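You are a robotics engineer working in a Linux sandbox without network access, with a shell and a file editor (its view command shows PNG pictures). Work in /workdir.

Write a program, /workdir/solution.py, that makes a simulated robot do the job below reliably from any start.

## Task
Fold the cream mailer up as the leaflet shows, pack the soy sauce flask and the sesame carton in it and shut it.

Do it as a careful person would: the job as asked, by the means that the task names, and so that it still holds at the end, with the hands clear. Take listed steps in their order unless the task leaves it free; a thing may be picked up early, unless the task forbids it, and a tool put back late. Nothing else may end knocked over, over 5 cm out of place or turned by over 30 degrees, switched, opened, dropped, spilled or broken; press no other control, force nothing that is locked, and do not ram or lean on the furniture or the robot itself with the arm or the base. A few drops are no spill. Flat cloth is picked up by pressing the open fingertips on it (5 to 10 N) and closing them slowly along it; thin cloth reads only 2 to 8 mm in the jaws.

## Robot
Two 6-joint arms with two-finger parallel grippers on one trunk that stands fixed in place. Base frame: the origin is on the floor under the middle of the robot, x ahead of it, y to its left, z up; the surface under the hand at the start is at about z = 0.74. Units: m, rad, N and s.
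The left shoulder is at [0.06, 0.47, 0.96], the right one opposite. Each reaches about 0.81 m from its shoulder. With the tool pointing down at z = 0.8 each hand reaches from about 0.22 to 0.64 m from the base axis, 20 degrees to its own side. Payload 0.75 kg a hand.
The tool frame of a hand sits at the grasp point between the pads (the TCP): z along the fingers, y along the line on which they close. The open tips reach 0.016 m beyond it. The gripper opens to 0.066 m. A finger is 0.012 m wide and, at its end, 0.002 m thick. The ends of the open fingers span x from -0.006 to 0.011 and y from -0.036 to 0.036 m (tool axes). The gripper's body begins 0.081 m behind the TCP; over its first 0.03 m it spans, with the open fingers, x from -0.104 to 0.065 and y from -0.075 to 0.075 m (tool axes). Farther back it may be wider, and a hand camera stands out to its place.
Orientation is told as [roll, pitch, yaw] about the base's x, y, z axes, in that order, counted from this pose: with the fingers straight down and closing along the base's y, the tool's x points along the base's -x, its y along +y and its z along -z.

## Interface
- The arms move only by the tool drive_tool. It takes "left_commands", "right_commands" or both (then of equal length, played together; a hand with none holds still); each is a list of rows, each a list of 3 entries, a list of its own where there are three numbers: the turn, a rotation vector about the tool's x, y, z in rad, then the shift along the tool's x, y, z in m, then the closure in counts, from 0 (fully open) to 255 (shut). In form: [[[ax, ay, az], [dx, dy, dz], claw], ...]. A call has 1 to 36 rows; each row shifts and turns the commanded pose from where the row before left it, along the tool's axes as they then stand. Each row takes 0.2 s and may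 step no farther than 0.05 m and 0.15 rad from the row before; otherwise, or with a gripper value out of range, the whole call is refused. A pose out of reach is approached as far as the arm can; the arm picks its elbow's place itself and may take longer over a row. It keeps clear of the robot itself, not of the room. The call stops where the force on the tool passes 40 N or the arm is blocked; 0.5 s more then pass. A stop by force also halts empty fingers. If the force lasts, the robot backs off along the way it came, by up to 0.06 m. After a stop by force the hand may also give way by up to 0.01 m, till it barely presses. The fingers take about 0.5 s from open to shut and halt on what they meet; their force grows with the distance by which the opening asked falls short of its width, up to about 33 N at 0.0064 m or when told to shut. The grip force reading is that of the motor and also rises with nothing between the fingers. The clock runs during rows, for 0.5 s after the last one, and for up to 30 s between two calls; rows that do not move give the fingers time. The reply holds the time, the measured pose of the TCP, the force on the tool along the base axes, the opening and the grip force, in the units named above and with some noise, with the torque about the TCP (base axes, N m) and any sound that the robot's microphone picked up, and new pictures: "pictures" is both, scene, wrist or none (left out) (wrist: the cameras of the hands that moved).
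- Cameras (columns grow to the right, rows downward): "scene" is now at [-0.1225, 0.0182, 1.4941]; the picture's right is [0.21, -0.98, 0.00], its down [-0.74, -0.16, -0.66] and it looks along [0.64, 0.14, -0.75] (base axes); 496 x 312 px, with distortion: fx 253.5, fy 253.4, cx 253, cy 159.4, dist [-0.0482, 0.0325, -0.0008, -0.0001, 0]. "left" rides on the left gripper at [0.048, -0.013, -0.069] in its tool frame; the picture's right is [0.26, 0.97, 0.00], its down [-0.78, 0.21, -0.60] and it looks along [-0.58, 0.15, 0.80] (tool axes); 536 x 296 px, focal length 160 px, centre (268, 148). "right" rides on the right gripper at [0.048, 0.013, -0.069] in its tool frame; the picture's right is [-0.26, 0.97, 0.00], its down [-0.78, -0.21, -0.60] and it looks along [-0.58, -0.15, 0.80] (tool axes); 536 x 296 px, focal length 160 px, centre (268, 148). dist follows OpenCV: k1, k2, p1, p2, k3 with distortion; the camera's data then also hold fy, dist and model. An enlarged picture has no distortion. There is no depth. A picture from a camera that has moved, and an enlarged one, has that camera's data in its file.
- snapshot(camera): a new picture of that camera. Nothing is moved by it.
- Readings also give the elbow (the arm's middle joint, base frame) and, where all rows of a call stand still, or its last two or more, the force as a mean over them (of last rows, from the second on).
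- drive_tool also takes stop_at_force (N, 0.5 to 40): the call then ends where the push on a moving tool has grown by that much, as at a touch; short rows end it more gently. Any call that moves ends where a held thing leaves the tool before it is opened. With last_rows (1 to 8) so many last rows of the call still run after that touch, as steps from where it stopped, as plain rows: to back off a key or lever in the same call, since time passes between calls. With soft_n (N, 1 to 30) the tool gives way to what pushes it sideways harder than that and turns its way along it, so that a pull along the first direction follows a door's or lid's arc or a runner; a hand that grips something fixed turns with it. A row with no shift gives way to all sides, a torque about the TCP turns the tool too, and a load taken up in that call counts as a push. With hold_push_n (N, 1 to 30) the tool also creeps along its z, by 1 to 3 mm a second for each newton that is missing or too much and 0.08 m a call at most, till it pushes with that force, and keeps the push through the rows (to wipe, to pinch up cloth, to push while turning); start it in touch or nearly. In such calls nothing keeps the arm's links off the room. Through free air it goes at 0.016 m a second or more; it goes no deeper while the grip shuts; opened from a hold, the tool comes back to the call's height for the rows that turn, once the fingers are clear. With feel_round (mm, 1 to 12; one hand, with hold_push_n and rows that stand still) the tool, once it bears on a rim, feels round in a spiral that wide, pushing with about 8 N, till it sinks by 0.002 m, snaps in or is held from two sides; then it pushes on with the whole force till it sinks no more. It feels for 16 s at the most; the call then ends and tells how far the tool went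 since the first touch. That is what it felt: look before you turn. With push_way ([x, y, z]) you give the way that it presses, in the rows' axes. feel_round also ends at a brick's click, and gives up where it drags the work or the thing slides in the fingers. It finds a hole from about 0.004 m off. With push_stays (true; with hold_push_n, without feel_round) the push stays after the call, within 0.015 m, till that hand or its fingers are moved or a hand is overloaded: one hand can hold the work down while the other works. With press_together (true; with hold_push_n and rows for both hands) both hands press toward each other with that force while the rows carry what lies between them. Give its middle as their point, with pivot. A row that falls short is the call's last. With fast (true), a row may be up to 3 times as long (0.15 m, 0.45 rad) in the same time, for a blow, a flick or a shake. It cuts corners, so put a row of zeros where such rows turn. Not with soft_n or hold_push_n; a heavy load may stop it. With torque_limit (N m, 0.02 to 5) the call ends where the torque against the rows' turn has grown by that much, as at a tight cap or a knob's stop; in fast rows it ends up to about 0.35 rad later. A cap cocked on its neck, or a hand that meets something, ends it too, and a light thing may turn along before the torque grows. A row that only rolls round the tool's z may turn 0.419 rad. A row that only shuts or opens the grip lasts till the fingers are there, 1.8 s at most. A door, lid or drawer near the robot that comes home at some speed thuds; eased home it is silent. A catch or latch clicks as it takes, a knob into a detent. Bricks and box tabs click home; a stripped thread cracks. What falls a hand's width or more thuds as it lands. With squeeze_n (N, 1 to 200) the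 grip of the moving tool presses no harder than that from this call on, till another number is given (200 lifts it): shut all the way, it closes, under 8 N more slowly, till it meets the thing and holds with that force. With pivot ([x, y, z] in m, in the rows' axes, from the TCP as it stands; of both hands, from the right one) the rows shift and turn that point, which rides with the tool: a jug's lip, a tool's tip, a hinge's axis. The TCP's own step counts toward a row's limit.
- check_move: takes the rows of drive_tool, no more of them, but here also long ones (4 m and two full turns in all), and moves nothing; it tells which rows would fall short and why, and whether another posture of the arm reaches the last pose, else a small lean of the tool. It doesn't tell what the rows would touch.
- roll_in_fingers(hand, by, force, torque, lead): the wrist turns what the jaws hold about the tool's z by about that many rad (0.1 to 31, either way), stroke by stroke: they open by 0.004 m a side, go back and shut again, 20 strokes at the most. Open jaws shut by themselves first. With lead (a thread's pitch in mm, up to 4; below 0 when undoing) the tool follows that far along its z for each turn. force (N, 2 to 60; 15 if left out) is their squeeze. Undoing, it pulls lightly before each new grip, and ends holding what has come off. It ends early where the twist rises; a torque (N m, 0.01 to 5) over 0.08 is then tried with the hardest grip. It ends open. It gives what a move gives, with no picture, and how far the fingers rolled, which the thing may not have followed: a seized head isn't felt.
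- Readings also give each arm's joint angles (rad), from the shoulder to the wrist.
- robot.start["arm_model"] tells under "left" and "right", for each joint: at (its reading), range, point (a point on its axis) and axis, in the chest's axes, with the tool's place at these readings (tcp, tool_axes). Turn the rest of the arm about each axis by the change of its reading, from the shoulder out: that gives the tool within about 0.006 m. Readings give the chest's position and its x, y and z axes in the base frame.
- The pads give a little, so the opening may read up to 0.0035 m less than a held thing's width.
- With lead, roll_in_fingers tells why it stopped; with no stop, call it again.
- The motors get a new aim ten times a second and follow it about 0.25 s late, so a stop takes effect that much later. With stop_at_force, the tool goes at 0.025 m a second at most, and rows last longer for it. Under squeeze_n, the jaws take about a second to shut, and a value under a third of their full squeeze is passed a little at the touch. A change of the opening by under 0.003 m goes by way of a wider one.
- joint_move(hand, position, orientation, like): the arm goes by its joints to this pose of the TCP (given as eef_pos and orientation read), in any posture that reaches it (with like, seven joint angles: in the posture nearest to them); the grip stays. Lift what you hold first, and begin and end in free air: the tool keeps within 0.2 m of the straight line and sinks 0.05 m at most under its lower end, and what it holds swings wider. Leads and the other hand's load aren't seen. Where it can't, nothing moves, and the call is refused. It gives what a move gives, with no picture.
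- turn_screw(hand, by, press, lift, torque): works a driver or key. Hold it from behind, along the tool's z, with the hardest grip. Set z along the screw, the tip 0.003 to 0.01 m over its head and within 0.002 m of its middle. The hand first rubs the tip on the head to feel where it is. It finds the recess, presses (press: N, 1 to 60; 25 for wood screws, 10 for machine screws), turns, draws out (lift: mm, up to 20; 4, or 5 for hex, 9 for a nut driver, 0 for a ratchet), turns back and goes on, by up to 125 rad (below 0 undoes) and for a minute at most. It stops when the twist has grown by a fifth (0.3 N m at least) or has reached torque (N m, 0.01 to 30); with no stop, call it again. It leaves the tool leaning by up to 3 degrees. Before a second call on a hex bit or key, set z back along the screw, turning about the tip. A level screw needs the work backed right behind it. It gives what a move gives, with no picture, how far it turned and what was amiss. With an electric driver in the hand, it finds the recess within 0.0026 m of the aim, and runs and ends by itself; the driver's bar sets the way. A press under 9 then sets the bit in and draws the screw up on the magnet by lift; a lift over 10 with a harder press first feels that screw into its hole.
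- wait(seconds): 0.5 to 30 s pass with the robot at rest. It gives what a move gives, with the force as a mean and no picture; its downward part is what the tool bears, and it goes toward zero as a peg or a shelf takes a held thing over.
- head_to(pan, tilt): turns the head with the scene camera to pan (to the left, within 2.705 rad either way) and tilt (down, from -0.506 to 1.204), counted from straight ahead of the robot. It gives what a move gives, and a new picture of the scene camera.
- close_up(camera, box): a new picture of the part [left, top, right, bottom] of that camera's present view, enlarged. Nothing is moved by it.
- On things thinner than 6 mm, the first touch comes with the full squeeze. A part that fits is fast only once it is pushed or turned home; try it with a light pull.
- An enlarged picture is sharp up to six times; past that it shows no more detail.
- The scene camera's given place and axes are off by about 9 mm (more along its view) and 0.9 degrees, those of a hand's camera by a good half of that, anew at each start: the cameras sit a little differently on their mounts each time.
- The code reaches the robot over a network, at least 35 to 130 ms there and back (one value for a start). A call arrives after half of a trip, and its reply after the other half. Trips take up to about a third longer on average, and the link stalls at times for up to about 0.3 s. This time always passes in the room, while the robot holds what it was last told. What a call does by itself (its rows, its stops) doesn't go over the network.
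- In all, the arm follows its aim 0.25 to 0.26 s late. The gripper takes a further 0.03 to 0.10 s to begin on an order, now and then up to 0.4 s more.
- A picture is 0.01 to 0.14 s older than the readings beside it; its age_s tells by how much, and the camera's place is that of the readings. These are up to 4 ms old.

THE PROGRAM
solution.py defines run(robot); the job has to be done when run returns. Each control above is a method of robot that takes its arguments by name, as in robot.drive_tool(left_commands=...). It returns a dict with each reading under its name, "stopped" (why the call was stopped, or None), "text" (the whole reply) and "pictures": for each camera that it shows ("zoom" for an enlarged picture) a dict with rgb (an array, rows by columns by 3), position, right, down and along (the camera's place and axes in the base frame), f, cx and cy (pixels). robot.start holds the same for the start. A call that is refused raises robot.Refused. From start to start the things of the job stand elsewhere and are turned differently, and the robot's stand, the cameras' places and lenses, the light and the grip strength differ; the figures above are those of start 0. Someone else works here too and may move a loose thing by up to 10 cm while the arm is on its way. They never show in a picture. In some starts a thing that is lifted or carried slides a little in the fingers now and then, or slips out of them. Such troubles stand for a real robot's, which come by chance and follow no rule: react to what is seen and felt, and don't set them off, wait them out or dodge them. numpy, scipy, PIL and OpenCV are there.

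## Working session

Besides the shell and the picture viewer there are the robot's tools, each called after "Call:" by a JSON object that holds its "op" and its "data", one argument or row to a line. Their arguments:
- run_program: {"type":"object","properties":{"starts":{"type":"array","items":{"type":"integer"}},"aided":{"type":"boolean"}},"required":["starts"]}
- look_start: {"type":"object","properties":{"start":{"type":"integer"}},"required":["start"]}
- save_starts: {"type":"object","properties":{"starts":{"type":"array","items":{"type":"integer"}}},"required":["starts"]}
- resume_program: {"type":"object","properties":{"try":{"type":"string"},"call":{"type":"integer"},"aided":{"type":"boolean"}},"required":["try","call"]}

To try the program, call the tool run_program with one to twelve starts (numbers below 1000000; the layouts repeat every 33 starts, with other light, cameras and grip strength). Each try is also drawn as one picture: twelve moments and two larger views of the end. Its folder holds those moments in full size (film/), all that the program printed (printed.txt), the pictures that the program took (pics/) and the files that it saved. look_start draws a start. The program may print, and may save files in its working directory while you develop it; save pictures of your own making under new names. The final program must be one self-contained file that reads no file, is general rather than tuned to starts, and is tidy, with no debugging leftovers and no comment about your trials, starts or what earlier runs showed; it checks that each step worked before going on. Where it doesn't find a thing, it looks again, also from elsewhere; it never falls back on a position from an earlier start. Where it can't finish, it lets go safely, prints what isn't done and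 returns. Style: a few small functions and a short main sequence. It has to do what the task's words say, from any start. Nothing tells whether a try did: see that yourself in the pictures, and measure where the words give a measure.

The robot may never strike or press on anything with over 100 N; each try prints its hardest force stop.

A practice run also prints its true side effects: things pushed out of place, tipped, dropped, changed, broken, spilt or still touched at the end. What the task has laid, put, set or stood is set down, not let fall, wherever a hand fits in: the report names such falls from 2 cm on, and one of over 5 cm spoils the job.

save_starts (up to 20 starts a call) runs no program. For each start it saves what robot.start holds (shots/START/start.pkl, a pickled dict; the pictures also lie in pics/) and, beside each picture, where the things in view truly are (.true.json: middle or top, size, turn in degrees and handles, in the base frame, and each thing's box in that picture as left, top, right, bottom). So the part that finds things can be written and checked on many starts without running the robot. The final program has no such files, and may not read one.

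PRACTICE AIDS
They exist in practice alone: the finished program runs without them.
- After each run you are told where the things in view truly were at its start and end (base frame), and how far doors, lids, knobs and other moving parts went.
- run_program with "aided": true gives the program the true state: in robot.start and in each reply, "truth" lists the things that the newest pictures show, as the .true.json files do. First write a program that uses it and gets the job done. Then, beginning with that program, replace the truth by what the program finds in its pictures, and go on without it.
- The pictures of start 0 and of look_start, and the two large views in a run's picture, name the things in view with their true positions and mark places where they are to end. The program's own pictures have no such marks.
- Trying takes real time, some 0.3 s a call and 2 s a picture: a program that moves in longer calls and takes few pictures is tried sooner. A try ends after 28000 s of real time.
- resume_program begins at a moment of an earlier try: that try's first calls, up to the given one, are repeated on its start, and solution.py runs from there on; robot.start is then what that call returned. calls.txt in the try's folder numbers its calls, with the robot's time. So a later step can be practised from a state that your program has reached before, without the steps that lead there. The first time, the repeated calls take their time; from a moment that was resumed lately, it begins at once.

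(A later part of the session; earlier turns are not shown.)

```bash
cd /workdir; cat dev/fold.py
```

```text
# ---------------------------------------------------------------- the front and back walls

def hover(rig, box, arm, place, opening):
    """Bring the hand to this place by the mailer, and follow the mailer if it was moved meanwhile. Returns the mailer's pose."""
    for _ in range(3):
        M = box.pose
        rig.move({arm: [at(M @ place, opening)]})
        if gap(M, box.look())[0] < 0.005:
            break
    return box.pose


def straddle(x, edge, opening, tilt):
    """The upright hand with its outer fingertip at a left ear's edge; a tilt above 0 turns both about the ear's crease."""
    dip, rise = np.radians(min(tilt, 0)), np.radians(max(tilt, 0))
    inner = (x, edge - opening - EAR_ROOT, max(CARD, -opening * np.sin(dip)))
    return frame(rx(rise), (0, EAR_ROOT, 0)) @ frame(rx(dip), inner) @ tool((0, opening / 2, 0), -UP, -AHEAD)


def raise_ear(rig, box, end, dip):
    """Press on a flat left ear with one finger, squeeze its edge with the other and tilt it up. Tells whether it came along."""
    arm, ear, x = rig.left, f'left {end} ear', ENDS[end] * 0.09
    start = straddle(x, EAR_TIP + 0.003, OPEN, dip)
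    M = hover(rig, box, arm, shifted(start, 0.07 * UP), OPEN)
    off = rig.touch(arm, M @ start, [M @ shifted(start, 0.07 * UP)])
    M = shifted(M, off - 0.5 * M[:3, 1] * (off @ M[:3, 1]))
    rig.move({arm: [at(press=10), at(press=18)]})
    dip -= np.clip(np.degrees(np.arcsin(arm.pose[2, 1])) - dip, -1, 1)
    bite = [(0, 0.0625), (0, 0.059), (0, 0.056), (0, 0.056), (0.9, 0.052), (1.8, 0.048), (1.8, 0.048)]
    rig.move({arm: [at(M @ straddle(x, EAR_TIP, opening, dip + more), opening) for more, opening in bite]})
    rig.move({arm: [M @ straddle(x, EAR_TIP, 0.048, tilt) for tilt in np.linspace(3, 54, 9)] + [at(press=14)] + [at()] * 6})
    caught = arm.width > 0.0483
    loose = M @ straddle(x, EAR_TIP + OPEN - 0.048, OPEN, 54)
    above = shifted(M @ straddle(x, EAR_TIP + 0.02, OPEN, 18), 0.07 * UP)
    rig.move({arm: [at(loose, press=0), at(opening=OPEN), backed(loose, 0.02), above]})
    box.expect({ear: 25 * caught})
    box.look(ear)
    return caught or box.bend(ear) > 0


def ear_grip(end, wall):
    """The left hand's pose on the left ear of the front or back wall, with the wall raised by this angle."""
    name, sign, slant = f'left {end} ear', ENDS[end], np.radians(40)
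    ear = np.interp(wall, (0, 30, 90, 150, 170), (47, 38, 3, -17, -35))
    grip = tool((sign * 0.096, 0.128, CARD / 2), (-sign * np.sin(slant), -np.cos(slant), 0), sign * AHEAD)
    return folded({end: wall, name: ear})[name] @ grip


def take_ear(rig, box, end):
    """Come in from the left, a finger on either side of the raised ear's tip, and pinch it. Tells whether it is in the jaws."""
    M, wall = box.pose, box.bend(end)
    grip, tip = ear_grip(end, wall), (EAR_TIP - EAR_ROOT) * np.sin(np.radians(box[f'left {end} ear']))
    outside = M @ shifted(grip, (0, 0.045, 0 if wall else max(tip - 0.02, 0.003)))
    rig.move({rig.left: [at(shifted(outside, 0.05 * UP), 0.05), shifted(outside, 0.01 * UP), outside, M @ shifted(grip, 0.003 * UP)]})
    rig.move({rig.left: [at(M @ grip, SHUT), at(), at()]})
    if rig.left.width > PINCHED:
        return True
    leave_ear(rig, M)
    return False


def leave_ear(rig, M):
    outside = shifted(rig.left.aim, 0.045 * M[:3, 1])
    rig.move({rig.left: [at(opening=0.045), outside, shifted(outside, 0.04 * UP)]})


def draw_blank(rig, box, stage):
    """Till the mailer lies well for this stage, draw it along with the left fingertips pressed on its left side panel."""
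    arm, grips = rig.left, [tool((0.04, 0.205, CARD), lean(*angles), -LEFT) for angles in ((22, -120), (25, -170), (35, 160), (25, -60))]
    for _ in range(4):
        M = box.pose
        goal = M if stage.ease(M) > 0.08 else stage.better(M, (0.06, -0.06, 0), (0, 1, 1))
        if stage.cost(M) - stage.cost(goal) < 0.05:
            return
        grip = max(grips, key=lambda grip: min(0.3, arm.ease(M @ grip), arm.ease(goal @ grip)))
        off = rig.touch(arm, M @ grip, [at(shifted(M @ grip, 0.1 * UP), SHUT)])
        way = [shifted(between(M, goal, t) @ grip, off) for t in np.linspace(0.125, 1, 8)]
        rig.move({arm: [at(press=8), *way, at(press=3), at(press=0)]})
        rig.move({arm: [shifted(arm.aim, 0.1 * UP)]})
        box.expect(pose=goal)
        box.look()


def take_wall_by_ear(rig, box, end, stage):
    """Unless the wall or its left ear is already up, that ear is raised first. Tells whether it is in the jaws."""
    ear = f'left {end} ear'
    for dip in (-2.4, -3.1, -1.7, -2.4, -3.8, -1.0):
        box.look(ear, end, ear)
        if not box.bend(end):
            draw_blank(rig, box, stage)
        if (box.bend(end) or box.bend(ear) or raise_ear(rig, box, end, dip)) and take_ear(rig, box, end):
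            return True
    return False


def raise_wall(rig, box, end, stage, onward):
    """Fold the front or back wall up by its left ear, far enough for it to stay, while taking the mailer to the next stage's place."""
    arm, goal = rig.left, onward.place
    require(take_wall_by_ear(rig, box, end, stage), f'the {end} wall could not be taken by its ear')
    walls = [wall for wall in np.r_[10, 20:80:3, np.linspace(80, 165, 15)] if wall > box[end] + 5]
    rig.move({arm: [onward.approach(box.pose, np.interp(wall, (20, 80), (0, 1))) @ ear_grip(end, wall) for wall in walls]})
    box.expect({'back': 80, end: 86, f'left {end} ear': 3, f'right {end} ear': -10}, goal)
    rig.wait(12)
    rig.move({arm: [goal @ ear_grip(end, wall) for wall in np.linspace(157, 92, 8)]})
    leave_ear(rig, goal)
    box.look(end)
    require(box[end] > 81, f'the {end} wall does not stand')


# ---------------------------------------------------------------- the ears

PANEL_HOLD = tool((0, -0.19, CARD), lean(22, 90), -LEFT)


def hold_panel(rig, box):
    """The right hand presses the flat right side panel on the table."""
    rig.touch(rig.right, hover(rig, box, rig.right, shifted(PANEL_HOLD, 0.1 * UP), OPEN) @ PANEL_HOLD)
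    rig.move({rig.right: [at(press=20)]})
    return box.look()


def leave_panel(rig):
    rig.move({rig.right: [at(press=0), shifted(rig.right.aim, 0.05 * UP), shifted(rig.right.aim, 0.13 * UP - 0.17 * LEFT)]})


def ear_push(side, end, wall, angle):
    """The pose of the shut fingertips behind an ear that stands at this angle."""
    s, name = SIDES[side], f'{side} {end} ear'
    radius = np.interp(angle, (-28, 90), (0.046, 0.038))
    bearing = np.interp(angle, (0, 155), (93, 76) if end == 'back' else (80, 97))
    point = apply(folded({end: wall, name: angle})[name], (ENDS[end] * 0.083, s * (EAR_ROOT + radius), -0.004))
    give = np.interp(angle, (5, 50, 95, 140), (0, 0.011, 0.009, 0)) * (side == 'right')     # the lifted mailer yields to the push
    return tool(point - ENDS[end] * give * AHEAD, lean(57, -s * bearing), -AHEAD)


def fold_ear(rig, arm, M, end, wall):
    """Push an ear in far past the right angle, and hold it there till its crease has set."""
    def push(angle, out=0.0, up=0.0):
        return M @ shifted(ear_push(arm.name, end, wall, angle), (0, arm.side * out, up))

    rig.move({arm: [at(push(-28, 0.04, 0.07), SHUT), push(-28, 0.03, 0.01), push(-28)] + [push(angle) for angle in range(-10, 156, 15)]})
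    short = gap(arm.pose, arm.aim)[0]
    rig.wait(7)
    rig.move({arm: [push(angle) for angle in (140, 120, 95, 70)] + [push(70, 0.05, 0.07)]})
    require(short < 0.024, f'the {arm.name} {end} ear does not give way')


def check_ear(box, side, end, held=False):
    ear = f'{side} {end} ear'
    box.expect({ear: 90})
    box.look(ear, held=held)
    require(box[ear] > 78, f'the {ear} is not folded in')


def fold_left_ears(rig, box, stage):
    box.look()
    draw_blank(rig, box, stage)
    hold_panel(rig, box)
    for end, wall in (('back', 76), ('front', 78)):
        fold_ear(rig, rig.left, box.pose, end, wall)
        box.expect({end: 74})
        check_ear(box, 'left', end)
    leave_panel(rig)


# ---------------------------------------------------------------- the side walls

TILT, SLANT, LIFT = 10, 14, 0.11
SPRING = 0.014      # tipped by its lid, the mailer slides this far to the front as its back wall springs back


def lid_grip(side, wall, lid):
    s = SIDES[side]
    return folded({'back': wall, 'lid': lid})['lid'] @ tool((0.19, s * 0.064, CARD / 2), (-0.17, -s, 0), s * AHEAD)


def take_lid(rig, box, arm, wall):
    """Pinch the lid from the side, over its wing. Returns the mailer's pose."""
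    grip = lid_grip(arm.name, wall, 0)
    M = hover(rig, box, arm, shifted(backed(grip, 0.11), 0.03 * UP), OPEN)
    rig.move({arm: [M @ backed(grip, 0.09), M @ grip, *PINCH]})
    require(arm.width > PINCHED, 'the lid is not in the jaws')
    return M


def leave_lid(arm):
    return [at(press=0), at(opening=0.04), at(), backed(arm.aim, 0.11)]


def tilted(M, degrees):
    """The mailer tipped on its right ears."""
    pivot, R = np.array([0, -0.13, 0]), rx(np.radians(degrees))
    return M @ frame(R, pivot - R @ pivot)


def panel_grip(outer, top, inner):
    """The left hand's pose on the left side panel's end."""
    slant = np.radians(SLANT)
    grip = tool((-0.018, 0.208, CARD / 2), (np.sin(slant), -np.cos(slant), 0), -AHEAD)
    return folded({'left outer': outer, 'left top': top, 'left inner': inner})['left inner'] @ grip


def take_panel(rig, M, outer):
    """Come in along the left side panel of the tipped mailer, and pinch its end."""
    grip = tilted(M, TILT) @ panel_grip(outer, 0, 20)
    _, out, up = (M[:3, :3] @ rx(np.radians(outer))).T
    outside = shifted(grip, 0.06 * out - 0.005 * up)
    rig.move({rig.left: [at(shifted(outside, 0.07 * up[2] * UP), OPEN), outside, shifted(grip, -0.005 * up), at(grip, SHUT), at(), at()]})
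    require(rig.left.width > PINCHED, 'the left side panel is not in the jaws')


def raise_left_side(rig, box, goal):
    """The right hand tips the mailer by its lid for the left one to take the side panel, which is bent up as both set it down."""
    L, R = rig.arms
    box.look('left outer')
    wall = box['back']
    M = take_lid(rig, box, R, wall)
    rig.move({R: [at(press=6)] + [M @ lid_grip('right', wall + t * (90 - wall), -12 * t) for t in (0.33, 0.67, 1)]})
    box.expect({'back': 80})
    M = box.look(held=True)
    hold, outer = np.linalg.inv(M) @ R.aim, box.bend('left outer')
    rig.move({R: [at(press=0)] + [tilted(M, angle) @ hold for angle in (3, 6, TILT, TILT, TILT)]})
    take_panel(rig, M, outer)
    ahead = shifted(goal, SPRING * goal[:3, 0])
    steps = [(t, tilted(between(M, ahead, t), TILT * min(1, 1.6 * (1 - t)))) for t in np.linspace(0.1, 1, 10)]
    rig.move({R: [T @ hold for _, T in steps] + [at(press=7)],
              L: [T @ panel_grip(outer + (90 - outer) * t, 8 * t, 20 - 8 * t) for t, T in steps]})
    box.expect({'back': 86, 'front': 80, 'left outer': 47}, goal)
    rig.move({R: [goal @ lid_grip('right', wall, -12) for wall in (97, 104)] + [at()] * 6})
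    rig.move({R: [at(goal @ lid_grip('right', 86, 0), press=0)]})
    rig.move({R: leave_lid(R)})
    rig.move({L: [ahead @ panel_grip(outer, 3, 7) for outer in (78, 68, 58, 48)] + [at(opening=0.04)]})
    rig.move({L: [backed(L.aim, 0.05)]})
    box.look('left outer')
    require(box['left outer'] > 35 and box['back'] > 82.5, 'the left side does not stay up')


def nudge_front(rig, box):
    """Push the front wall upright."""
    def tips(x, z):
        return box.pose @ tool((x, 0.05, z), lean(20, -90), -AHEAD)

    rig.move({rig.left: [at(tips(-0.105, 0.13), SHUT), tips(-0.105, 0.05), tips(-0.085, 0.048), tips(-0.066, 0.048), at(), at()]})
    rig.move({rig.left: [tips(-0.08, 0.05), tips(-0.09, 0.06), tips(-0.09, 0.13)]})
    box.expect({'front': 87})
    box.look()
    require(box['front'] > 82, 'the front wall leans out')


def roll_grip(M, side, outer, fold):
    """The hand at a side panel whose outer wall is raised, and inner wall folded, by these angles.

    At first the shut fingers bear the panel from below; in the end the jaws sit astride its top."""
    s, depth = SIDES[side], 0.035
    panels = folded({side + ' outer': outer, side + ' top': fold / 2, side + ' inner': fold / 2})
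    slope = np.radians(max(outer + fold, 55))
    a = apply(panels[side + ' outer'], (-0.026, s * (0.1653 - depth), 0))
    b = apply(panels[side + ' inner'], (-0.026, s * 0.2362, 0)) - (0.064 - depth) * np.array([0, s * np.cos(slope), np.sin(slope)])
    tilt, opening = np.radians(np.interp(outer, (45, 80), (57, 65))), np.interp(outer, (40, 78), (SHUT, OPEN))
    if fold > 45:
        tilt, opening = min(np.arctan2(b[2] - a[2], s * (a[1] - b[1])), tilt), min(np.linalg.norm(b - a), OPEN)
    return at(M @ frame(rx(-s * tilt), b) @ tool((0, s * opening / 2, 0), lean(SLANT, 0), -AHEAD), opening)


def wall_grip(M, side, opening, height, tilt=0):
    """The jaws astride a side wall, with the outer fingertip on it at this height."""
    s = SIDES[side]
    hand = tool((0, -s * opening / 2, 0), lean(SLANT, 0), -AHEAD)
    return at(M @ frame(rx(-s * np.radians(tilt)), (-0.016, s * 0.1, height)) @ hand, opening)


def get_under(rig, arm, M, outer):
    under, out = roll_grip(M, arm.name, outer, 0.3 * outer)[0], arm.side * M[:3, 1]
    rig.move({arm: [at(shifted(under, 0.065 * out + 0.07 * UP), SHUT), shifted(under, 0.065 * out), under]})


def latch(rig, arm, M):
    """Squeeze the rolled inner wall against the outer one and work it down. Tells whether both tabs clicked."""
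    def astride(*grip):
        return wall_grip(M, arm.name, *grip)

    clicks = rig.clicks
    rig.move({arm: [astride(*grip) for grip in ((0.042, 0.036, 8), (0.04, 0.02), (0.03, 0.02), (0.03, 0.02), (0.023, 0.021),
                                                (0.019, 0.023), (0.016, 0.026), (0.0125, 0.028))]})
    for opening in (0.009, 0.008, 0.009, 0.007, 0.009, 0.006):
        rig.move({arm: [at(opening=opening), at(), at()]})
        if arm.width > 0.0115:
            rig.move({arm: [astride(opening, 0.036), at()]})
        rig.move({arm: [astride(opening, 0.022), astride(opening, 0.016), at(press=7), at(press=13), at()]})
        thickness = arm.width
        rig.move({arm: [at(opening=0.0125, press=0), at()]})
        if rig.clicks >= clicks + 2:
            return True
        rig.move({arm: [astride(0.0125, 0.03)]})
    require(0.007 < thickness < 0.0115, f'the {arm.name} wall is not doubled')
    return False


def stands(box, side):
    """Whether a side wall is upright, as only a rolled one stays."""
    return box[side + ' outer'] > 80


def roll(rig, box, arm):
    """Stand the outer wall up, roll the inner wall over the ears and latch it.

    A wall that has stood by itself is only worked down once more: its tabs may be home already."""
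    M, side, stood = box.pose, arm.name, stands(box, arm.name)
    if stood:
        astride = wall_grip(M, side, 0.042, 0.036)[0]
        rig.move({arm: [at(backed(astride, 0.075), 0.062), astride]})
    else:
        rig.move({arm: [roll_grip(M, side, *angles) for angles in [(45, 14), (55, 18), (66, 22), (78, 27), (88, 35)] +
                        [(91, fold) for fold in (50, 62, 74, 86, 95)] + [(89, fold) for fold in range(105, 146, 10)]]})
        box.expect({side + ' outer': 55, side + ' top': 45, side + ' inner': 55})
    require(latch(rig, arm, M) or stood, f'the {side} tabs were not heard to click')
    latched = {'outer': 90, 'top': 83, 'inner': 97, 'back ear': 90, 'front ear': 90}
    box.expect({f'{side} {name}': angle for name, angle in latched.items()}, lock=True)
    box.expect({'front': 85, 'back': 85.5})


def roll_left_side(rig, box):
    arm = rig.left
    box.look('left outer')
    hold_panel(rig, box)
    nudge_front(rig, box)
    if not stands(box, 'left'):
        get_under(rig, arm, box.pose, 30)
    roll(rig, box, arm)
    rig.move({arm: withdraw(arm, 0.03)[:3]})
    leave_panel(rig)


def take_wall(rig, box):
    """The left hand grips the finished left wall. Returns its pose on the mailer."""
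    arm = rig.left
    grip = wall_grip(np.eye(4), 'left', 0.0125, 0.026)[0]
    M = hover(rig, box, arm, backed(grip, 0.075), 0.034)
    rig.move({arm: [M @ grip, at(opening=0.0125), *PINCH]})
    require(0.006 < arm.width < 0.013, 'the left wall is not in the jaws')
    arm.aim = arm.pose
    return np.linalg.inv(box.look(held=True)) @ arm.aim


def borne(arm, hold):
    """The pose of the mailer that this hand has by a wall."""
    require(arm.width > 0.006, 'the mailer slipped')
    return arm.pose @ np.linalg.inv(hold)


def fold_right_ears(rig, box, hold, goal):
    """Lift the mailer to where the right hand reaches its ears, fold them, and set it down with its side panel on that hand."""
    L, R = rig.arms
    rig.move({L: [shifted(box.pose, LIFT * UP) @ hold, shifted(goal, LIFT * UP) @ hold]})
    box.expect(pose=borne(L, hold))
    box.look(held=True)
    for end in ENDS:
        fold_ear(rig, R, borne(L, hold), end, 85)
        box.expect(pose=borne(L, hold))
        check_ear(box, 'right', end, held=True)
    get_under(rig, R, borne(L, hold), -5)
    steps = [(t, shifted(goal, (1 - t) * LIFT * UP)) for t in np.linspace(1 / 6, 1, 6)]
    rig.move({L: [T @ hold for _, T in steps] + [at(press=10)], R: [roll_grip(T, 'right', 42 * t, 13 * t) for t, T in steps]})


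def raise_right_side(rig, box, goal):
    """The left hand takes the mailer to the goal and holds it there; the right one gets under the side panel."""
    L, R = rig.arms
    box.look('right outer')
    hold, home = take_wall(rig, box), box.pose
    L.rest = home @ hold
    try:
        if box['right outer'] < 35:
            fold_right_ears(rig, box, hold, goal)
        else:
            rig.move({L: [goal @ hold, at(press=10)]})
            if not stands(box, 'right'):
                get_under(rig, R, goal, 30)
    finally:
        box.expect(pose=between(home, goal, 0.5))       # whether put back or lost on the way, it is sought from here
    box.expect(pose=levelled(borne(L, hold)))
    L.rest = None


def roll_right_side(rig, box, goal):
    raise_right_side(rig, box, goal)
    roll(rig, box, rig.right)
    rig.move({arm: withdraw(arm, 0.03) for arm in rig.arms})
    box.expect({'back': 86.5}, lock=True)
    box.expect({'lid': 0})
    box.look()


def bring_box(rig, box, stage):
    """Unless the open box stands well for this stage, slide it there by its left wall."""
    if stage.ease(box.look()) < 0.07:
        hold = take_wall(rig, box)
        goal = stage.better(box.pose)
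        rig.move({rig.left: [between(box.pose, goal, t) @ hold for t in np.linspace(0.2, 1, 5)]})
        rig.move({rig.left: withdraw(rig.left, 0.03)})
        box.expect(pose=goal)
```

```bash
cd /workdir; cat dev/plan.py dev/main.py
```

```text
# ---------------------------------------------------------------- where to work

# What the mailer covers as it is folded: strips that reach so far to the front, the back and the right.
BOX = [(-0.06, 0.06, 0.11)]
WALLS_UP = [(-0.065, 0.065, 0.24)]
HALF_FLAT = WALLS_UP + [(-0.125, 0, 0.15)]
FLAT = HALF_FLAT + [(0, 0.22, 0.15), (0, 0.3, 0.085)]


class Room:
    """The part of the table known to be free: as near and as far as the blank lay, and beside the board with the goods."""

    def __init__(self, blank, board):
        self.near, self.far = apply(blank, [(-0.145, 0, 0), (0.32, 0, 0)])[:, 0]
        self.board = np.array([(*point, TABLE) for point, _ in around(board, 0.01)])

    def beside_board(self, M, strips):
        x, y, _ = apply(np.linalg.inv(M), self.board).T
        return min(np.max([front - x, x - back, -right - y], 0).min() for front, back, right in strips)

    def clearance(self, M, strips):
        ends = M[0, 3] + M[0, 0] * np.array(strips)[:, :2]
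        return min(self.beside_board(M, strips), ends.min() - self.near, self.far - ends.max())


class Stage:
    """A part of the job: the poses on the mailer that the arms must reach, what the mailer covers, and where it is best done."""

    def __init__(self, room, needs, strips, best=None):
        self.room, self.needs, self.strips = room, needs, strips
        self.place = best and self.better(planar(*best))

    def ease(self, M):
        return min(arm.ease(M @ T) for arm, T in self.needs)

    def cost(self, M):
        return 10 * max(0.2 - self.ease(M), 0) ** 2 + 150 * max(0.02 - self.room.clearance(M, self.strips), 0) ** 2

    def better(self, M, pivot=(0, 0, 0), freedom=(1, 1, 1)):
        """A pose near M that is in easy reach and clear, come to by shifts (x, y) and a turn about the pivot, as far as these are free."""
        def moved(x):
            return M @ frame(rz(3 * x[2]), (x[0], x[1], 0) + pivot - rz(3 * x[2]) @ pivot)

        best, pivot = np.zeros(3), np.array(pivot)
        for step, count in ((0.03, 3), (0.015, 1), (0.008, 1), (0.004, 1)):
            grid = itertools.product(*(range(-count * free, count * free + 1) for free in freedom))
            best = min((best + step * np.array(d) for d in grid), key=lambda x: self.cost(moved(x)) + np.linalg.norm(x * (1, 1, 0.9)))
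        return moved(best)

    def approach(self, M, t):
        """The pose at t (0 to 1) on the way from M to this stage's place, which swerves round the board."""
        poses = [shifted(between(M, self.place, t), y * LEFT) for y in np.linspace(0, 0.16 * t * (1 - t), 12)]
        return next((T for T in poses if self.room.beside_board(T, self.strips) > 0.018), poses[-1])


def swing_needs(arm, end, walls):
    return [(arm, ear_grip(end, wall)) for wall in walls]


def ear_needs(arm, end):
    return ([(arm, straddle(ENDS[end] * 0.09, EAR_TIP, 0.05, tilt)) for tilt in (0, 54)] +
            [(arm, shifted(ear_grip(end, 0), (0, 0.045, z))) for z in (0, 0.05)] + swing_needs(arm, end, (0, 30)))


def side_needs(arm, height):
    ears = [shifted(ear_push(arm.name, end, 80, angle), height * UP) for end in ENDS for angle in (-28, 70, 155)]
    rolls = [roll_grip(np.eye(4), arm.name, *angles)[0] for angles in ((34, 14), (91, 50), (89, 145))]
    return [(arm, T) for T in ears + rolls + [wall_grip(np.eye(4), arm.name, 0.04, 0.02)[0]]]


def plan_stages(rig, box):
    L, R, here = *rig.arms, np.eye(4)
    room = Room(box.pose, find_board(rig))
    left = (swing_needs(L, 'front', (80, 120, 165)) + side_needs(L, 0) + [(L, panel_grip(outer, 0, 20)) for outer in (10, 90)] +
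            [(R, tilted(here, tilt) @ lid_grip('right', wall, -12)) for tilt, wall in ((0, 76), (TILT, 90), (0, 104))] + [(R, PANEL_HOLD)])
    rest = ([(R, shifted(seat(z) @ ITEM_GRIP, -0.018 * AHEAD)) for z in (0.014, 0.1)] + [(R, BOX_PIN)] +
            [(arm, wing_grip(here, arm.name, angle)[0]) for arm in rig.arms for angle in (-20, 175)] +
            [(arm, backed(edge_grip(arm.name + ' wing', angle), 0.045)) for arm in rig.arms for angle in (0, 45)] +
            [(L, edge_grip('flap', angle)) for angle in (0, 130)] + [(L, T) for T in tuck_entry(0)] +
            [(L, tuck_grip(here, *angles)[0]) for angles in ((51, 112), (92, 90, -5))])
    return (Stage(room, ear_needs(L, 'back'), FLAT),
            Stage(room, swing_needs(L, 'back', (80, 120, 165)) + ear_needs(L, 'front'), HALF_FLAT, (0.43, 0.18, -0.26)),
            Stage(room, left, WALLS_UP, (0.39, 0.18, -0.23)),
            Stage(room, side_needs(R, LIFT) + rest, BOX, (0.355, 0.115, 0.23)),
            Stage(room, rest, BOX))


# ---------------------------------------------------------------- the job

TRIES = 5


def attempt(rig, box, step, *details):
    """Do a step. Where it fails, let go and begin it again from a fresh look."""
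    for remaining in reversed(range(TRIES)):
        try:
            return step(rig, box, *details)
        except (Failed, rig.robot.Refused) as trouble:
            print(f'{step.__name__}: {trouble}')
            let_go(rig)
            if not remaining:
                raise


def run(robot):
    rig = Rig(robot)
    to_do = ['folding the mailer', 'packing the flask', 'packing the carton', 'shutting the mailer']
    try:
        for arm in rig.arms:
            park(rig, arm)
        box = Mailer(rig, find_blank(rig))
        attempt(rig, box, calibrate, rig.left)
        correct_scene(rig, box, rig.left)
        attempt(rig, box, calibrate, rig.right)
        back, front, left, right, rest = attempt(rig, box, plan_stages)
        attempt(rig, box, raise_wall, 'back', back, front)
        attempt(rig, box, raise_wall, 'front', front, left)
        attempt(rig, box, fold_left_ears, left)
        attempt(rig, box, raise_left_side, left.place)
        attempt(rig, box, roll_left_side)
        attempt(rig, box, roll_right_side, right.place)
        to_do.pop(0)
        attempt(rig, box, pack, rest, FLASK, CARD, 0.011)
        to_do.pop(0)
        attempt(rig, box, pack, rest, CARTON, CARD + FLASK.height, 0.007)
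        to_do.pop(0)
        attempt(rig, box, fold_wings_and_flap, rest)
        attempt(rig, box, shut_lid)
    except (Failed, robot.Refused) as trouble:
        print(f'Not done: {", ".join(to_do)} ({trouble}).')
```

Call:
{"op": "run_program", "data": {
  "starts": [26,27,28,29,30,31,32,2004,2005,2023]
}}

```text
start 26: the program ran to its end; ended at 585 s after 293 calls; force stops 0; side effects: none; picture: runs/087_start26/film.png
truly, at the start (base frame, m): cream mailer middle [0.348, 0.198, 0.741], turned -64.0 degrees; soy sauce flask middle [0.35, -0.196, 0.759], turned 2.0 degrees; cream mailer inside top [0.351, 0.199, 0.743], turned -64.0 degrees; sesame carton middle [0.437, -0.193, 0.758], turned -5.0 degrees; cream mailer back wall middle [0.431, 0.239, 0.741], turned to -0.0 degrees (shut 90.0, open 0.0); cream mailer front wall middle [0.265, 0.157, 0.741], turned to 0.0 degrees (shut 90.0, open 0.0); cream mailer right outer wall middle [0.406, 0.079, 0.741], turned to -0.0 degrees (shut 90.0, open 0.0); cream mailer left outer wall middle [0.289, 0.316, 0.741], turned to -0.0 degrees (shut 90.0, open 0.0); cream mailer right back ear middle [0.483, 0.129, 0.741], turned to 0.0 degrees (shut 90.0, open 0.0); cream mailer left back ear middle [0.375, 0.347, 0.741], turned to 0.0 degrees (shut 90.0, open 0.0); yellow board middle [0.393, -0.198, 0.744], turned -1.0 degrees; cream mailer right front ear middle [0.32, 0.049, 0.741], turned to -0.0 degrees (shut 90.0, open 0.0); cream mailer right inner wall middle [0.438, 0.014, 0.741], turned to 0.0 degrees (shut 90.0, open 0.0); cream mailer left front ear middle [0.212, 0.266, 0.741], turned to -0.0 degrees (shut 90.0, open 0.0); cream mailer right wall top middle [0.422, 0.046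, 0.741], turned to 0.0 degrees (shut 90.0, open 0.0); cream mailer lid middle [0.512, 0.279, 0.741], turned to -0.0 degrees (shut 90.0, open 0.0)
truly, at the end (base frame, m): cream mailer middle [0.343, 0.121, 0.741], turned -73.0 degrees; soy sauce flask middle [0.347, 0.119, 0.754], turned -164.0 degrees; cream mailer inside top [0.346, 0.122, 0.743], turned -73.0 degrees; sesame carton middle [0.35, 0.12, 0.775], turned 17.0 degrees; cream mailer left wall top middle [0.315, 0.212, 0.809], turned to 83.3 degrees (shut 90.0, open 0.0); cream mailer left outer wall middle [0.315, 0.215, 0.775], turned to 89.6 degrees (shut 90.0, open 0.0); cream mailer left inner wall middle [0.317, 0.209, 0.776], turned to 96.0 degrees (shut 90.0, open 0.0); cream mailer left lid wing middle [0.32, 0.2, 0.782], turned to 101.2 degrees (shut 90.0, open 0.0); cream mailer left front ear middle [0.281, 0.202, 0.776], turned to 89.5 degrees (shut 90.0, open 0.0); yellow board middle [0.393, -0.198, 0.744], turned -1.0 degrees; cream mailer lid middle [0.343, 0.121, 0.806], turned to 91.2 degrees (shut 90.0, open 0.0); cream mailer back wall middle [0.398, 0.138, 0.775], turned to 91.1 degrees (shut 90.0, open 0.0); cream mailer tuck flap middle [0.288, 0.105, 0.774], turned to 88.3 degrees (shut 90.0, open 0.0); cream mailer front wall middle [0.283, 0.103, 0.775], turned to 84.9 degrees (shut 90.0, open 0.0); teal t-shirt middle [0.637, -0.335, 0.781]; washing tub middle [0.645, -0.34, 0.775], turned 0.0 degrees
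truly, parts that move: cream mailer back wall turns from 90 (shut) to 0 (open) degrees: -0 at the start, -0 to 146.4 on the way, 91.1 at the end; cream mailer front wall turns from 90 (shut) to 0 (open) degrees: 0 at the start, 0 to 147 on the way, 84.9 at the end; cream mailer right outer wall turns from 90 (shut) to 0 (open) degrees: -0 at the start, -0.3 to 90.5 on the way, 89.6 at the end; cream mailer left outer wall turns from 90 (shut) to 0 (open) degrees: -0 at the start, -0 to 90.2 on the way, 89.6 at the end; cream mailer right back ear turns from 90 (shut) to 0 (open) degrees: 0 at the start, -24.3 to 143.7 on the way, 89.5 at the end; cream mailer left back ear turns from 90 (shut) to 0 (open) degrees: 0 at the start, -23.1 to 152 on the way, 89.5 at the end; cream mailer right front ear turns from 90 (shut) to 0 (open) degrees: -0 at the start, -25.2 to 149.4 on the way, 89.5 at the end; cream mailer right inner wall turns from 90 (shut) to 0 (open) degrees: 0 at the start, -0.2 to 108.5 on the way, 87.2 at the end
pack: the soy sauce flask slipped

start 27: the program ran to its end; ended at 561 s after 282 calls; force stops 0; side effects: none; picture: runs/087_start27/film.png
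truly, at the start (base frame, m): cream mailer middle [0.367, 0.206, 0.741], turned -64.0 degrees; soy sauce flask middle [0.368, -0.08, 0.759], turned -115.0 degrees; cream mailer inside top [0.371, 0.207, 0.743], turned -64.0 degrees; sesame carton middle [0.33, -0.158, 0.758], turned -122.0 degrees; yellow board middle [0.346, -0.117, 0.744], turned -118.0 degrees; cream mailer right front ear middle [0.337, 0.057, 0.741], turned to -0.0 degrees (shut 90.0, open 0.0); cream mailer front wall middle [0.284, 0.166, 0.741], turned to 0.0 degrees (shut 90.0, open 0.0); cream mailer right inner wall middle [0.456, 0.021, 0.741], turned to 0.0 degrees (shut 90.0, open 0.0); cream mailer back wall middle [0.451, 0.246, 0.741], turned to -0.0 degrees (shut 90.0, open 0.0); cream mailer right wall top middle [0.44, 0.053, 0.741], turned to 0.0 degrees (shut 90.0, open 0.0); cream mailer left outer wall middle [0.31, 0.325, 0.741], turned to -0.0 degrees (shut 90.0, open 0.0); cream mailer left front ear middle [0.233, 0.276, 0.741], turned to -0.0 degrees (shut 90.0, open 0.0); cream mailer right outer wall middle [0.424, 0.087, 0.741], turned to -0.0 degrees (shut 90.0, open 0.0); cream mailer left back ear middle [0.397, 0.354, 0.741], turned to 0.0 degrees (shut 90.0, open 0.0); cream mailer left wall top middle [0.294, 0.358, 0.741], turned to 0.0 degrees (shut 90.0, open 0.0); cream mailer right back ear middle [0.502, 0.136, 0.741], turned to 0.0 degrees (shut 90.0, open 0.0)
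truly, at the end (base frame, m): cream mailer middle [0.318, 0.146, 0.741], turned -75.0 degrees; soy sauce flask middle [0.315, 0.148, 0.754], turned -162.0 degrees; cream mailer inside top [0.322, 0.147, 0.743], turned -75.0 degrees; sesame carton middle [0.319, 0.144, 0.775], turned -162.0 degrees; cream mailer left wall top middle [0.293, 0.238, 0.809], turned to 84.7 degrees (shut 90.0, open 0.0); cream mailer left outer wall middle [0.292, 0.241, 0.775], turned to 89.6 degrees (shut 90.0, open 0.0); cream mailer left inner wall middle [0.294, 0.234, 0.776], turned to 94.7 degrees (shut 90.0, open 0.0); cream mailer left lid wing middle [0.301, 0.227, 0.782], turned to 100.9 degrees (shut 90.0, open 0.0); cream mailer left front ear middle [0.259, 0.229, 0.776], turned to 89.5 degrees (shut 90.0, open 0.0); cream mailer lid middle [0.321, 0.147, 0.806], turned to 94.0 degrees (shut 90.0, open 0.0); cream mailer back wall middle [0.376, 0.162, 0.775], turned to 88.3 degrees (shut 90.0, open 0.0); cream mailer tuck flap middle [0.265, 0.132, 0.774], turned to 85.2 degrees (shut 90.0, open 0.0); cream mailer front wall middle [0.258, 0.13, 0.775], turned to 84.8 degrees (shut 90.0, open 0.0); yellow board middle [0.346, -0.117, 0.744], turned -118.0 degrees; cream mailer right wall top middle [0.343, 0.054, 0.809], turned to 82.6 degrees (shut 90.0, open 0.0); cream mailer right lid wing middle [0.343, 0.069, 0.782], turned to 102.8 degrees (shut 90.0, open 0.0)
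truly, parts that move: cream mailer right front ear turns from 90 (shut) to 0 (open) degrees: -0 at the start, -25.7 to 147.8 on the way, 89.5 at the end; cream mailer front wall turns from 90 (shut) to 0 (open) degrees: 0 at the start, 0 to 147.2 on the way, 84.8 at the end; cream mailer right inner wall turns from 90 (shut) to 0 (open) degrees: 0 at the start, -0.4 to 109 on the way, 96.7 at the end; cream mailer back wall turns from 90 (shut) to 0 (open) degrees: -0 at the start, -0 to 146.8 on the way, 88.3 at the end; cream mailer right wall top turns from 90 (shut) to 0 (open) degrees: 0 at the start, -0.5 to 96.2 on the way, 82.6 at the end; cream mailer left outer wall turns from 90 (shut) to 0 (open) degrees: -0 at the start, -0 to 90.3 on the way, 89.6 at the end; cream mailer left front ear turns from 90 (shut) to 0 (open) degrees: -0 at the start, -24.5 to 159.2 on the way, 89.5 at the end; cream mailer right outer wall turns from 90 (shut) to 0 (open) degrees: -0 at the start, -0.1 to 90.4 on the way, 89.6 at the end

start 28: the program ran to its end; ended at 570 s after 285 calls; force stops 0; side effects: none; picture: runs/087_start28/film.png
truly, at the start (base frame, m): cream mailer middle [0.424, 0.264, 0.741], turned -84.0 degrees; soy sauce flask middle [0.496, -0.258, 0.759], turned 124.0 degrees; cream mailer inside top [0.428, 0.264, 0.743], turned -84.0 degrees; sesame carton middle [0.448, -0.186, 0.758], turned 117.0 degrees; cream mailer front wall middle [0.332, 0.254, 0.741], turned to 0.0 degrees (shut 90.0, open 0.0); cream mailer left outer wall middle [0.41, 0.395, 0.741], turned to -0.0 degrees (shut 90.0, open 0.0); cream mailer back wall middle [0.516, 0.273, 0.741], turned to -0.0 degrees (shut 90.0, open 0.0); cream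 mailer left front ear middle [0.32, 0.374, 0.741], turned to -0.0 degrees (shut 90.0, open 0.0); cream mailer left wall top middle [0.406, 0.431, 0.741], turned to 0.0 degrees (shut 90.0, open 0.0); cream mailer left back ear middle [0.501, 0.394, 0.741], turned to 0.0 degrees (shut 90.0, open 0.0); cream mailer right outer wall middle [0.438, 0.132, 0.741], turned to -0.0 degrees (shut 90.0, open 0.0); cream mailer right front ear middle [0.346, 0.133, 0.741], turned to -0.0 degrees (shut 90.0, open 0.0); cream mailer left inner wall middle [0.402, 0.468, 0.741], turned to 0.0 degrees (shut 90.0, open 0.0); cream mailer right back ear middle [0.527, 0.153, 0.741], turned to 0.0 degrees (shut 90.0, open 0.0); cream mailer right wall top middle [0.442, 0.096, 0.741], turned to 0.0 degrees (shut 90.0, open 0.0); cream mailer lid middle [0.606, 0.283, 0.741], turned to -0.0 degrees (shut 90.0, open 0.0)
truly, at the end (base frame, m): cream mailer middle [0.358, 0.12, 0.741], turned -77.0 degrees; cream mailer inside top [0.361, 0.121, 0.743], turned -77.0 degrees; sesame carton middle [0.36, 0.122, 0.775], turned -161.0 degrees; cream mailer left wall top middle [0.336, 0.213, 0.809], turned to 84.1 degrees (shut 90.0, open 0.0); cream mailer left outer wall middle [0.335, 0.216, 0.775], turned to 89.6 degrees (shut 90.0, open 0.0); cream mailer left back ear middle [0.367, 0.22, 0.773], turned to 89.5 degrees (shut 90.0, open 0.0); cream mailer left inner wall middle [0.337, 0.209, 0.776], turned to 95.3 degrees (shut 90.0, open 0.0); cream mailer left front ear middle [0.301, 0.204, 0.776], turned to 89.5 degrees (shut 90.0, open 0.0); cream mailer left lid wing middle [0.34, 0.2, 0.782], turned to 101.1 degrees (shut 90.0, open 0.0); cream mailer lid middle [0.358,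 0.12, 0.806], turned to 91.2 degrees (shut 90.0, open 0.0); yellow board middle [0.475, -0.221, 0.744], turned 121.0 degrees; cream mailer back wall middle [0.414, 0.133, 0.775], turned to 91.1 degrees (shut 90.0, open 0.0); cream mailer tuck flap middle [0.303, 0.107, 0.774], turned to 88.3 degrees (shut 90.0, open 0.0); cream mailer front wall middle [0.297, 0.106, 0.775], turned to 84.9 degrees (shut 90.0, open 0.0)
truly, parts that move: cream mailer front wall turns from 90 (shut) to 0 (open) degrees: 0 at the start, 0 to 146.4 on the way, 84.9 at the end; cream mailer left outer wall turns from 90 (shut) to 0 (open) degrees: -0 at the start, -0 to 90.3 on the way, 89.6 at the end; cream mailer back wall turns from 90 (shut) to 0 (open) degrees: -0 at the start, -0 to 146.3 on the way, 91.1 at the end; cream mailer left front ear turns from 90 (shut) to 0 (open) degrees: -0 at the start, -22.3 to 155.6 on the way, 89.5 at the end; cream mailer left wall top turns from 90 (shut) to 0 (open) degrees: 0 at the start, -0.2 to 98.6 on the way, 84.1 at the end; cream mailer left back ear turns from 90 (shut) to 0 (open) degrees: 0 at the start, -22.9 to 151.5 on the way, 89.5 at the end; cream mailer right outer wall turns from 90 (shut) to 0 (open) degrees: -0 at the start, -0.3 to 90.4 on the way, 89.6 at the end; cream mailer right front ear turns from 90 (shut) to 0 (open) degrees: -0 at the start, -23.6 to 149.5 on the way, 89.5 at the end

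start 29: the program ran to its end; ended at 595 s after 291 calls; force stops 1, the hardest at 40 N; side effects: none; picture: runs/087_start29/film.png
truly, at the start (base frame, m): cream mailer middle [0.4, 0.115, 0.741], turned -53.0 degrees; soy sauce flask middle [0.351, -0.197, 0.759], turned 15.0 degrees; cream mailer inside top [0.404, 0.117, 0.743], turned -53.0 degrees; sesame carton middle [0.435, -0.176, 0.758], turned 8.0 degrees; yellow board middle [0.393, -0.19, 0.744], turned 12.0 degrees; cream mailer left outer wall middle [0.322, 0.221, 0.741], turned to -0.0 degrees (shut 90.0, open 0.0); cream mailer left back ear middle [0.402, 0.266, 0.741], turned to 0.0 degrees (shut 90.0, open 0.0); cream mailer back wall middle [0.475, 0.17, 0.741], turned to -0.0 degrees (shut 90.0, open 0.0); cream mailer left wall top middle [0.3, 0.25, 0.741], turned to 0.0 degrees (shut 90.0, open 0.0); cream mailer left front ear middle [0.255, 0.158, 0.741], turned to -0.0 degrees (shut 90.0, open 0.0); cream mailer front wall middle [0.326, 0.06, 0.741], turned to 0.0 degrees (shut 90.0, open 0.0); cream mailer left inner wall middle [0.278, 0.279, 0.741], turned to 0.0 degrees (shut 90.0, open 0.0); cream mailer left lid wing middle [0.481, 0.314, 0.741], turned to 0.0 degrees (shut 90.0, open 0.0); cream mailer lid middle [0.548, 0.224, 0.741], turned to -0.0 degrees (shut 90.0, open 0.0); cream mailer right front ear middle [0.399, -0.037, 0.741], turned to -0.0 degrees (shut 90.0, open 0.0); cream mailer right outer wall middle [0.479, 0.009, 0.741], turned to -0.0 degrees (shut 90.0, open 0.0)
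truly, at the end (base frame, m): cream mailer middle [0.349, 0.118, 0.741], turned -78.0 degrees; soy sauce flask middle [0.353, 0.115, 0.754], turned 12.0 degrees; sesame carton middle [0.355, 0.117, 0.775], turned 13.0 degrees; cream mailer left wall top middle [0.328, 0.211, 0.809], turned to 81.9 degrees (shut 90.0, open 0.0); cream mailer left outer wall middle [0.328, 0.214, 0.775], turned to 89.6 degrees (shut 90.0, open 0.0); cream mailer left inner wall middle [0.329, 0.207, 0.776], turned to 97.4 degrees (shut 90.0, open 0.0); cream mailer left front ear middle [0.294, 0.203, 0.776], turned to 89.5 degrees (shut 90.0, open 0.0); yellow board middle [0.393, -0.19, 0.744], turned 12.0 degrees; cream mailer lid middle [0.349, 0.118, 0.806], turned to 91.2 degrees (shut 90.0, open 0.0); cream mailer back wall middle [0.406, 0.13, 0.775], turned to 91.1 degrees (shut 90.0, open 0.0); cream mailer tuck flap middle [0.293, 0.106, 0.774], turned to 88.4 degrees (shut 90.0, open 0.0); cream mailer front wall middle [0.288, 0.105, 0.775], turned to 85.1 degrees (shut 90.0, open 0.0)
truly, parts that move: cream mailer left outer wall turns from 90 (shut) to 0 (open) degrees: -0 at the start, -0 to 90.3 on the way, 89.6 at the end; cream mailer left back ear turns from 90 (shut) to 0 (open) degrees: 0 at the start, -19.7 to 152.7 on the way, 89.5 at the end; cream mailer back wall turns from 90 (shut) to 0 (open) degrees: -0 at the start, -0.2 to 144.6 on the way, 91.1 at the end; cream mailer left wall top turns from 90 (shut) to 0 (open) degrees: 0 at the start, -0.3 to 95.3 on the way, 81.9 at the end; cream mailer left front ear turns from 90 (shut) to 0 (open) degrees: -0 at the start, -18.2 to 155.6 on the way, 89.5 at the end; cream mailer front wall turns from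 90 (shut) to 0 (open) degrees: 0 at the start, 0 to 144.4 on the way, 85.1 at the end; cream mailer left inner wall turns from 90 (shut) to 0 (open) degrees: 0 at the start, 0 to 109.3 on the way, 97.4 at the end; cream mailer left lid wing turns from 90 (shut) to 0 (open) degrees: 0 at the start, -18.1 to 172 on the way, 101.2 at the end
raise_wall: a move was stopped: stopped in row 5 (left hand): the force on the tool passed its limit at 40 N (the readings are from after the stop); the commanded pose is now the measured one

start 30: the program ran to its end; ended at 538 s after 276 calls; force stops 0; side effects: none; picture: runs/087_start30/film.png
truly, at the start (base frame, m): cream mailer middle [0.339, 0.087, 0.741], turned -78.0 degrees; soy sauce flask middle [0.386, -0.305, 0.759], turned -60.0 degrees; cream mailer inside top [0.343, 0.088, 0.743], turned -78.0 degrees; sesame carton middle [0.428, -0.381, 0.758], turned -67.0 degrees; cream mailer front wall middle [0.249, 0.067, 0.741], turned to 0.0 degrees (shut 90.0, open 0.0); cream mailer back wall middle [0.429, 0.106, 0.741], turned to -0.0 degrees (shut 90.0, open 0.0); cream mailer left outer wall middle [0.311, 0.216, 0.741], turned to -0.0 degrees (shut 90.0, open 0.0); cream mailer right outer wall middle [0.367, -0.042, 0.741], turned to -0.0 degrees (shut 90.0, open 0.0); cream mailer left front ear middle [0.224, 0.186, 0.741], turned to -0.0 degrees (shut 90.0, open 0.0); cream mailer right front ear middle [0.275, -0.051, 0.741], turned to -0.0 degrees (shut 90.0, open 0.0); cream mailer left back ear middle [0.402, 0.225, 0.741], turned to 0.0 degrees (shut 90.0, open 0.0); cream mailer right back ear middle [0.454, -0.012, 0.741], turned to 0.0 degrees (shut 90.0, open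 0.0); cream mailer left wall top middle [0.303, 0.252, 0.741], turned to 0.0 degrees (shut 90.0, open 0.0); cream mailer right wall top middle [0.375, -0.078, 0.741], turned to 0.0 degrees (shut 90.0, open 0.0); cream mailer lid middle [0.518, 0.126, 0.741], turned to -0.0 degrees (shut 90.0, open 0.0); cream mailer right inner wall middle [0.382, -0.114, 0.741], turned to 0.0 degrees (shut 90.0, open 0.0)
truly, at the end (base frame, m): cream mailer middle [0.341, 0.122, 0.741], turned -76.0 degrees; soy sauce flask middle [0.343, 0.125, 0.754], turned -168.0 degrees; sesame carton middle [0.345, 0.125, 0.775], turned -165.0 degrees; yellow board middle [0.404, -0.344, 0.744], turned -63.0 degrees; cream mailer left wall top middle [0.318, 0.215, 0.809], turned to 86.4 degrees (shut 90.0, open 0.0); cream mailer left outer wall middle [0.318, 0.218, 0.775], turned to 89.6 degrees (shut 90.0, open 0.0); cream mailer left inner wall middle [0.319, 0.211, 0.776], turned to 93.0 degrees (shut 90.0, open 0.0); cream mailer left lid wing middle [0.322, 0.206, 0.781], turned to 93.7 degrees (shut 90.0, open 0.0); cream mailer left front ear middle [0.284, 0.207, 0.776], turned to 89.5 degrees (shut 90.0, open 0.0); cream mailer lid middle [0.341, 0.123, 0.806], turned to 91.2 degrees (shut 90.0, open 0.0); cream mailer back wall middle [0.397, 0.136, 0.775], turned to 91.1 degrees (shut 90.0, open 0.0); cream mailer tuck flap middle [0.286, 0.109, 0.774], turned to 88.3 degrees (shut 90.0, open 0.0); cream mailer front wall middle [0.28, 0.108, 0.775], turned to 84.8 degrees (shut 90.0, open 0.0)
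truly, parts that move: cream mailer front wall turns from 90 (shut) to 0 (open) degrees: 0 at the start, -0.1 to 146.8 on the way, 84.8 at the end; cream mailer back wall turns from 90 (shut) to 0 (open) degrees: -0 at the start, -0.1 to 146 on the way, 91.1 at the end; cream mailer left outer wall turns from 90 (shut) to 0 (open) degrees: -0 at the start, -0 to 90.1 on the way, 89.6 at the end; cream mailer right outer wall turns from 90 (shut) to 0 (open) degrees: -0 at the start, -0.3 to 90 on the way, 89.6 at the end; cream mailer left front ear turns from 90 (shut) to 0 (open) degrees: -0 at the start, -23.5 to 157 on the way, 89.5 at the end; cream mailer right front ear turns from 90 (shut) to 0 (open) degrees: -0 at the start, -24.6 to 146.4 on the way, 89.5 at the end; cream mailer left back ear turns from 90 (shut) to 0 (open) degrees: 0 at the start, -22.5 to 152.8 on the way, 89.5 at the end; cream mailer right back ear turns from 90 (shut) to 0 (open) degrees: 0 at the start, -23 to 146.1 on the way, 89.5 at the end

start 31: the program ran to its end; ended at 561 s after 274 calls; force stops 0; side effects: none; picture: runs/087_start31/film.png
truly, at the start (base frame, m): cream mailer middle [0.442, 0.168, 0.741], turned -53.0 degrees; soy sauce flask middle [0.447, -0.293, 0.759], turned 108.0 degrees; cream mailer inside top [0.445, 0.171, 0.743], turned -53.0 degrees; sesame carton middle [0.421, -0.21, 0.758], turned 101.0 degrees; cream mailer front wall middle [0.368, 0.113, 0.741], turned to 0.0 degrees (shut 90.0, open 0.0); cream mailer left front ear middle [0.296, 0.211, 0.741], turned to -0.0 degrees (shut 90.0, open 0.0); yellow board middle [0.437, -0.252, 0.744], turned 105.0 degrees; cream mailer right front ear middle [0.442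, 0.017, 0.741], turned to -0.0 degrees (shut 90.0, open 0.0); cream mailer left outer wall middle [0.363, 0.274, 0.741], turned to -0.0 degrees (shut 90.0, open 0.0); cream mailer left wall top middle [0.341, 0.303, 0.741], turned to 0.0 degrees (shut 90.0, open 0.0); cream mailer left inner wall middle [0.319, 0.332, 0.741], turned to 0.0 degrees (shut 90.0, open 0.0); cream mailer right outer wall middle [0.521, 0.063, 0.741], turned to -0.0 degrees (shut 90.0, open 0.0); cream mailer back wall middle [0.516, 0.224, 0.741], turned to -0.0 degrees (shut 90.0, open 0.0); cream mailer right wall top middle [0.543, 0.033, 0.741], turned to 0.0 degrees (shut 90.0, open 0.0); cream mailer left back ear middle [0.442, 0.32, 0.741], turned to 0.0 degrees (shut 90.0, open 0.0); cream mailer right inner wall middle [0.565, 0.004, 0.741], turned to 0.0 degrees (shut 90.0, open 0.0)
truly, at the end (base frame, m): cream mailer middle [0.398, 0.09, 0.741], turned -77.0 degrees; soy sauce flask middle [0.402, 0.09, 0.754], turned 12.0 degrees; sesame carton middle [0.403, 0.092, 0.775], turned 13.0 degrees; cream mailer left wall top middle [0.377, 0.182, 0.809], turned to 83.9 degrees (shut 90.0, open 0.0); cream mailer left outer wall middle [0.376, 0.186, 0.775], turned to 89.6 degrees (shut 90.0, open 0.0); cream mailer left front ear middle [0.342, 0.174, 0.776], turned to 89.5 degrees (shut 90.0, open 0.0); cream mailer left inner wall middle [0.378, 0.179, 0.776], turned to 95.4 degrees (shut 90.0, open 0.0); cream mailer left lid wing middle [0.381, 0.17, 0.782], turned to 101.2 degrees (shut 90.0, open 0.0); yellow board middle [0.437, -0.252, 0.744], turned 105.0 degrees; cream mailer lid middle [0.398, 0.09, 0.806], turned to 91.2 degrees (shut 90.0, open 0.0); cream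 mailer tuck flap middle [0.343, 0.077, 0.774], turned to 88.3 degrees (shut 90.0, open 0.0); cream mailer front wall middle [0.338, 0.076, 0.775], turned to 85.1 degrees (shut 90.0, open 0.0); cream mailer back wall middle [0.455, 0.103, 0.775], turned to 91.1 degrees (shut 90.0, open 0.0)
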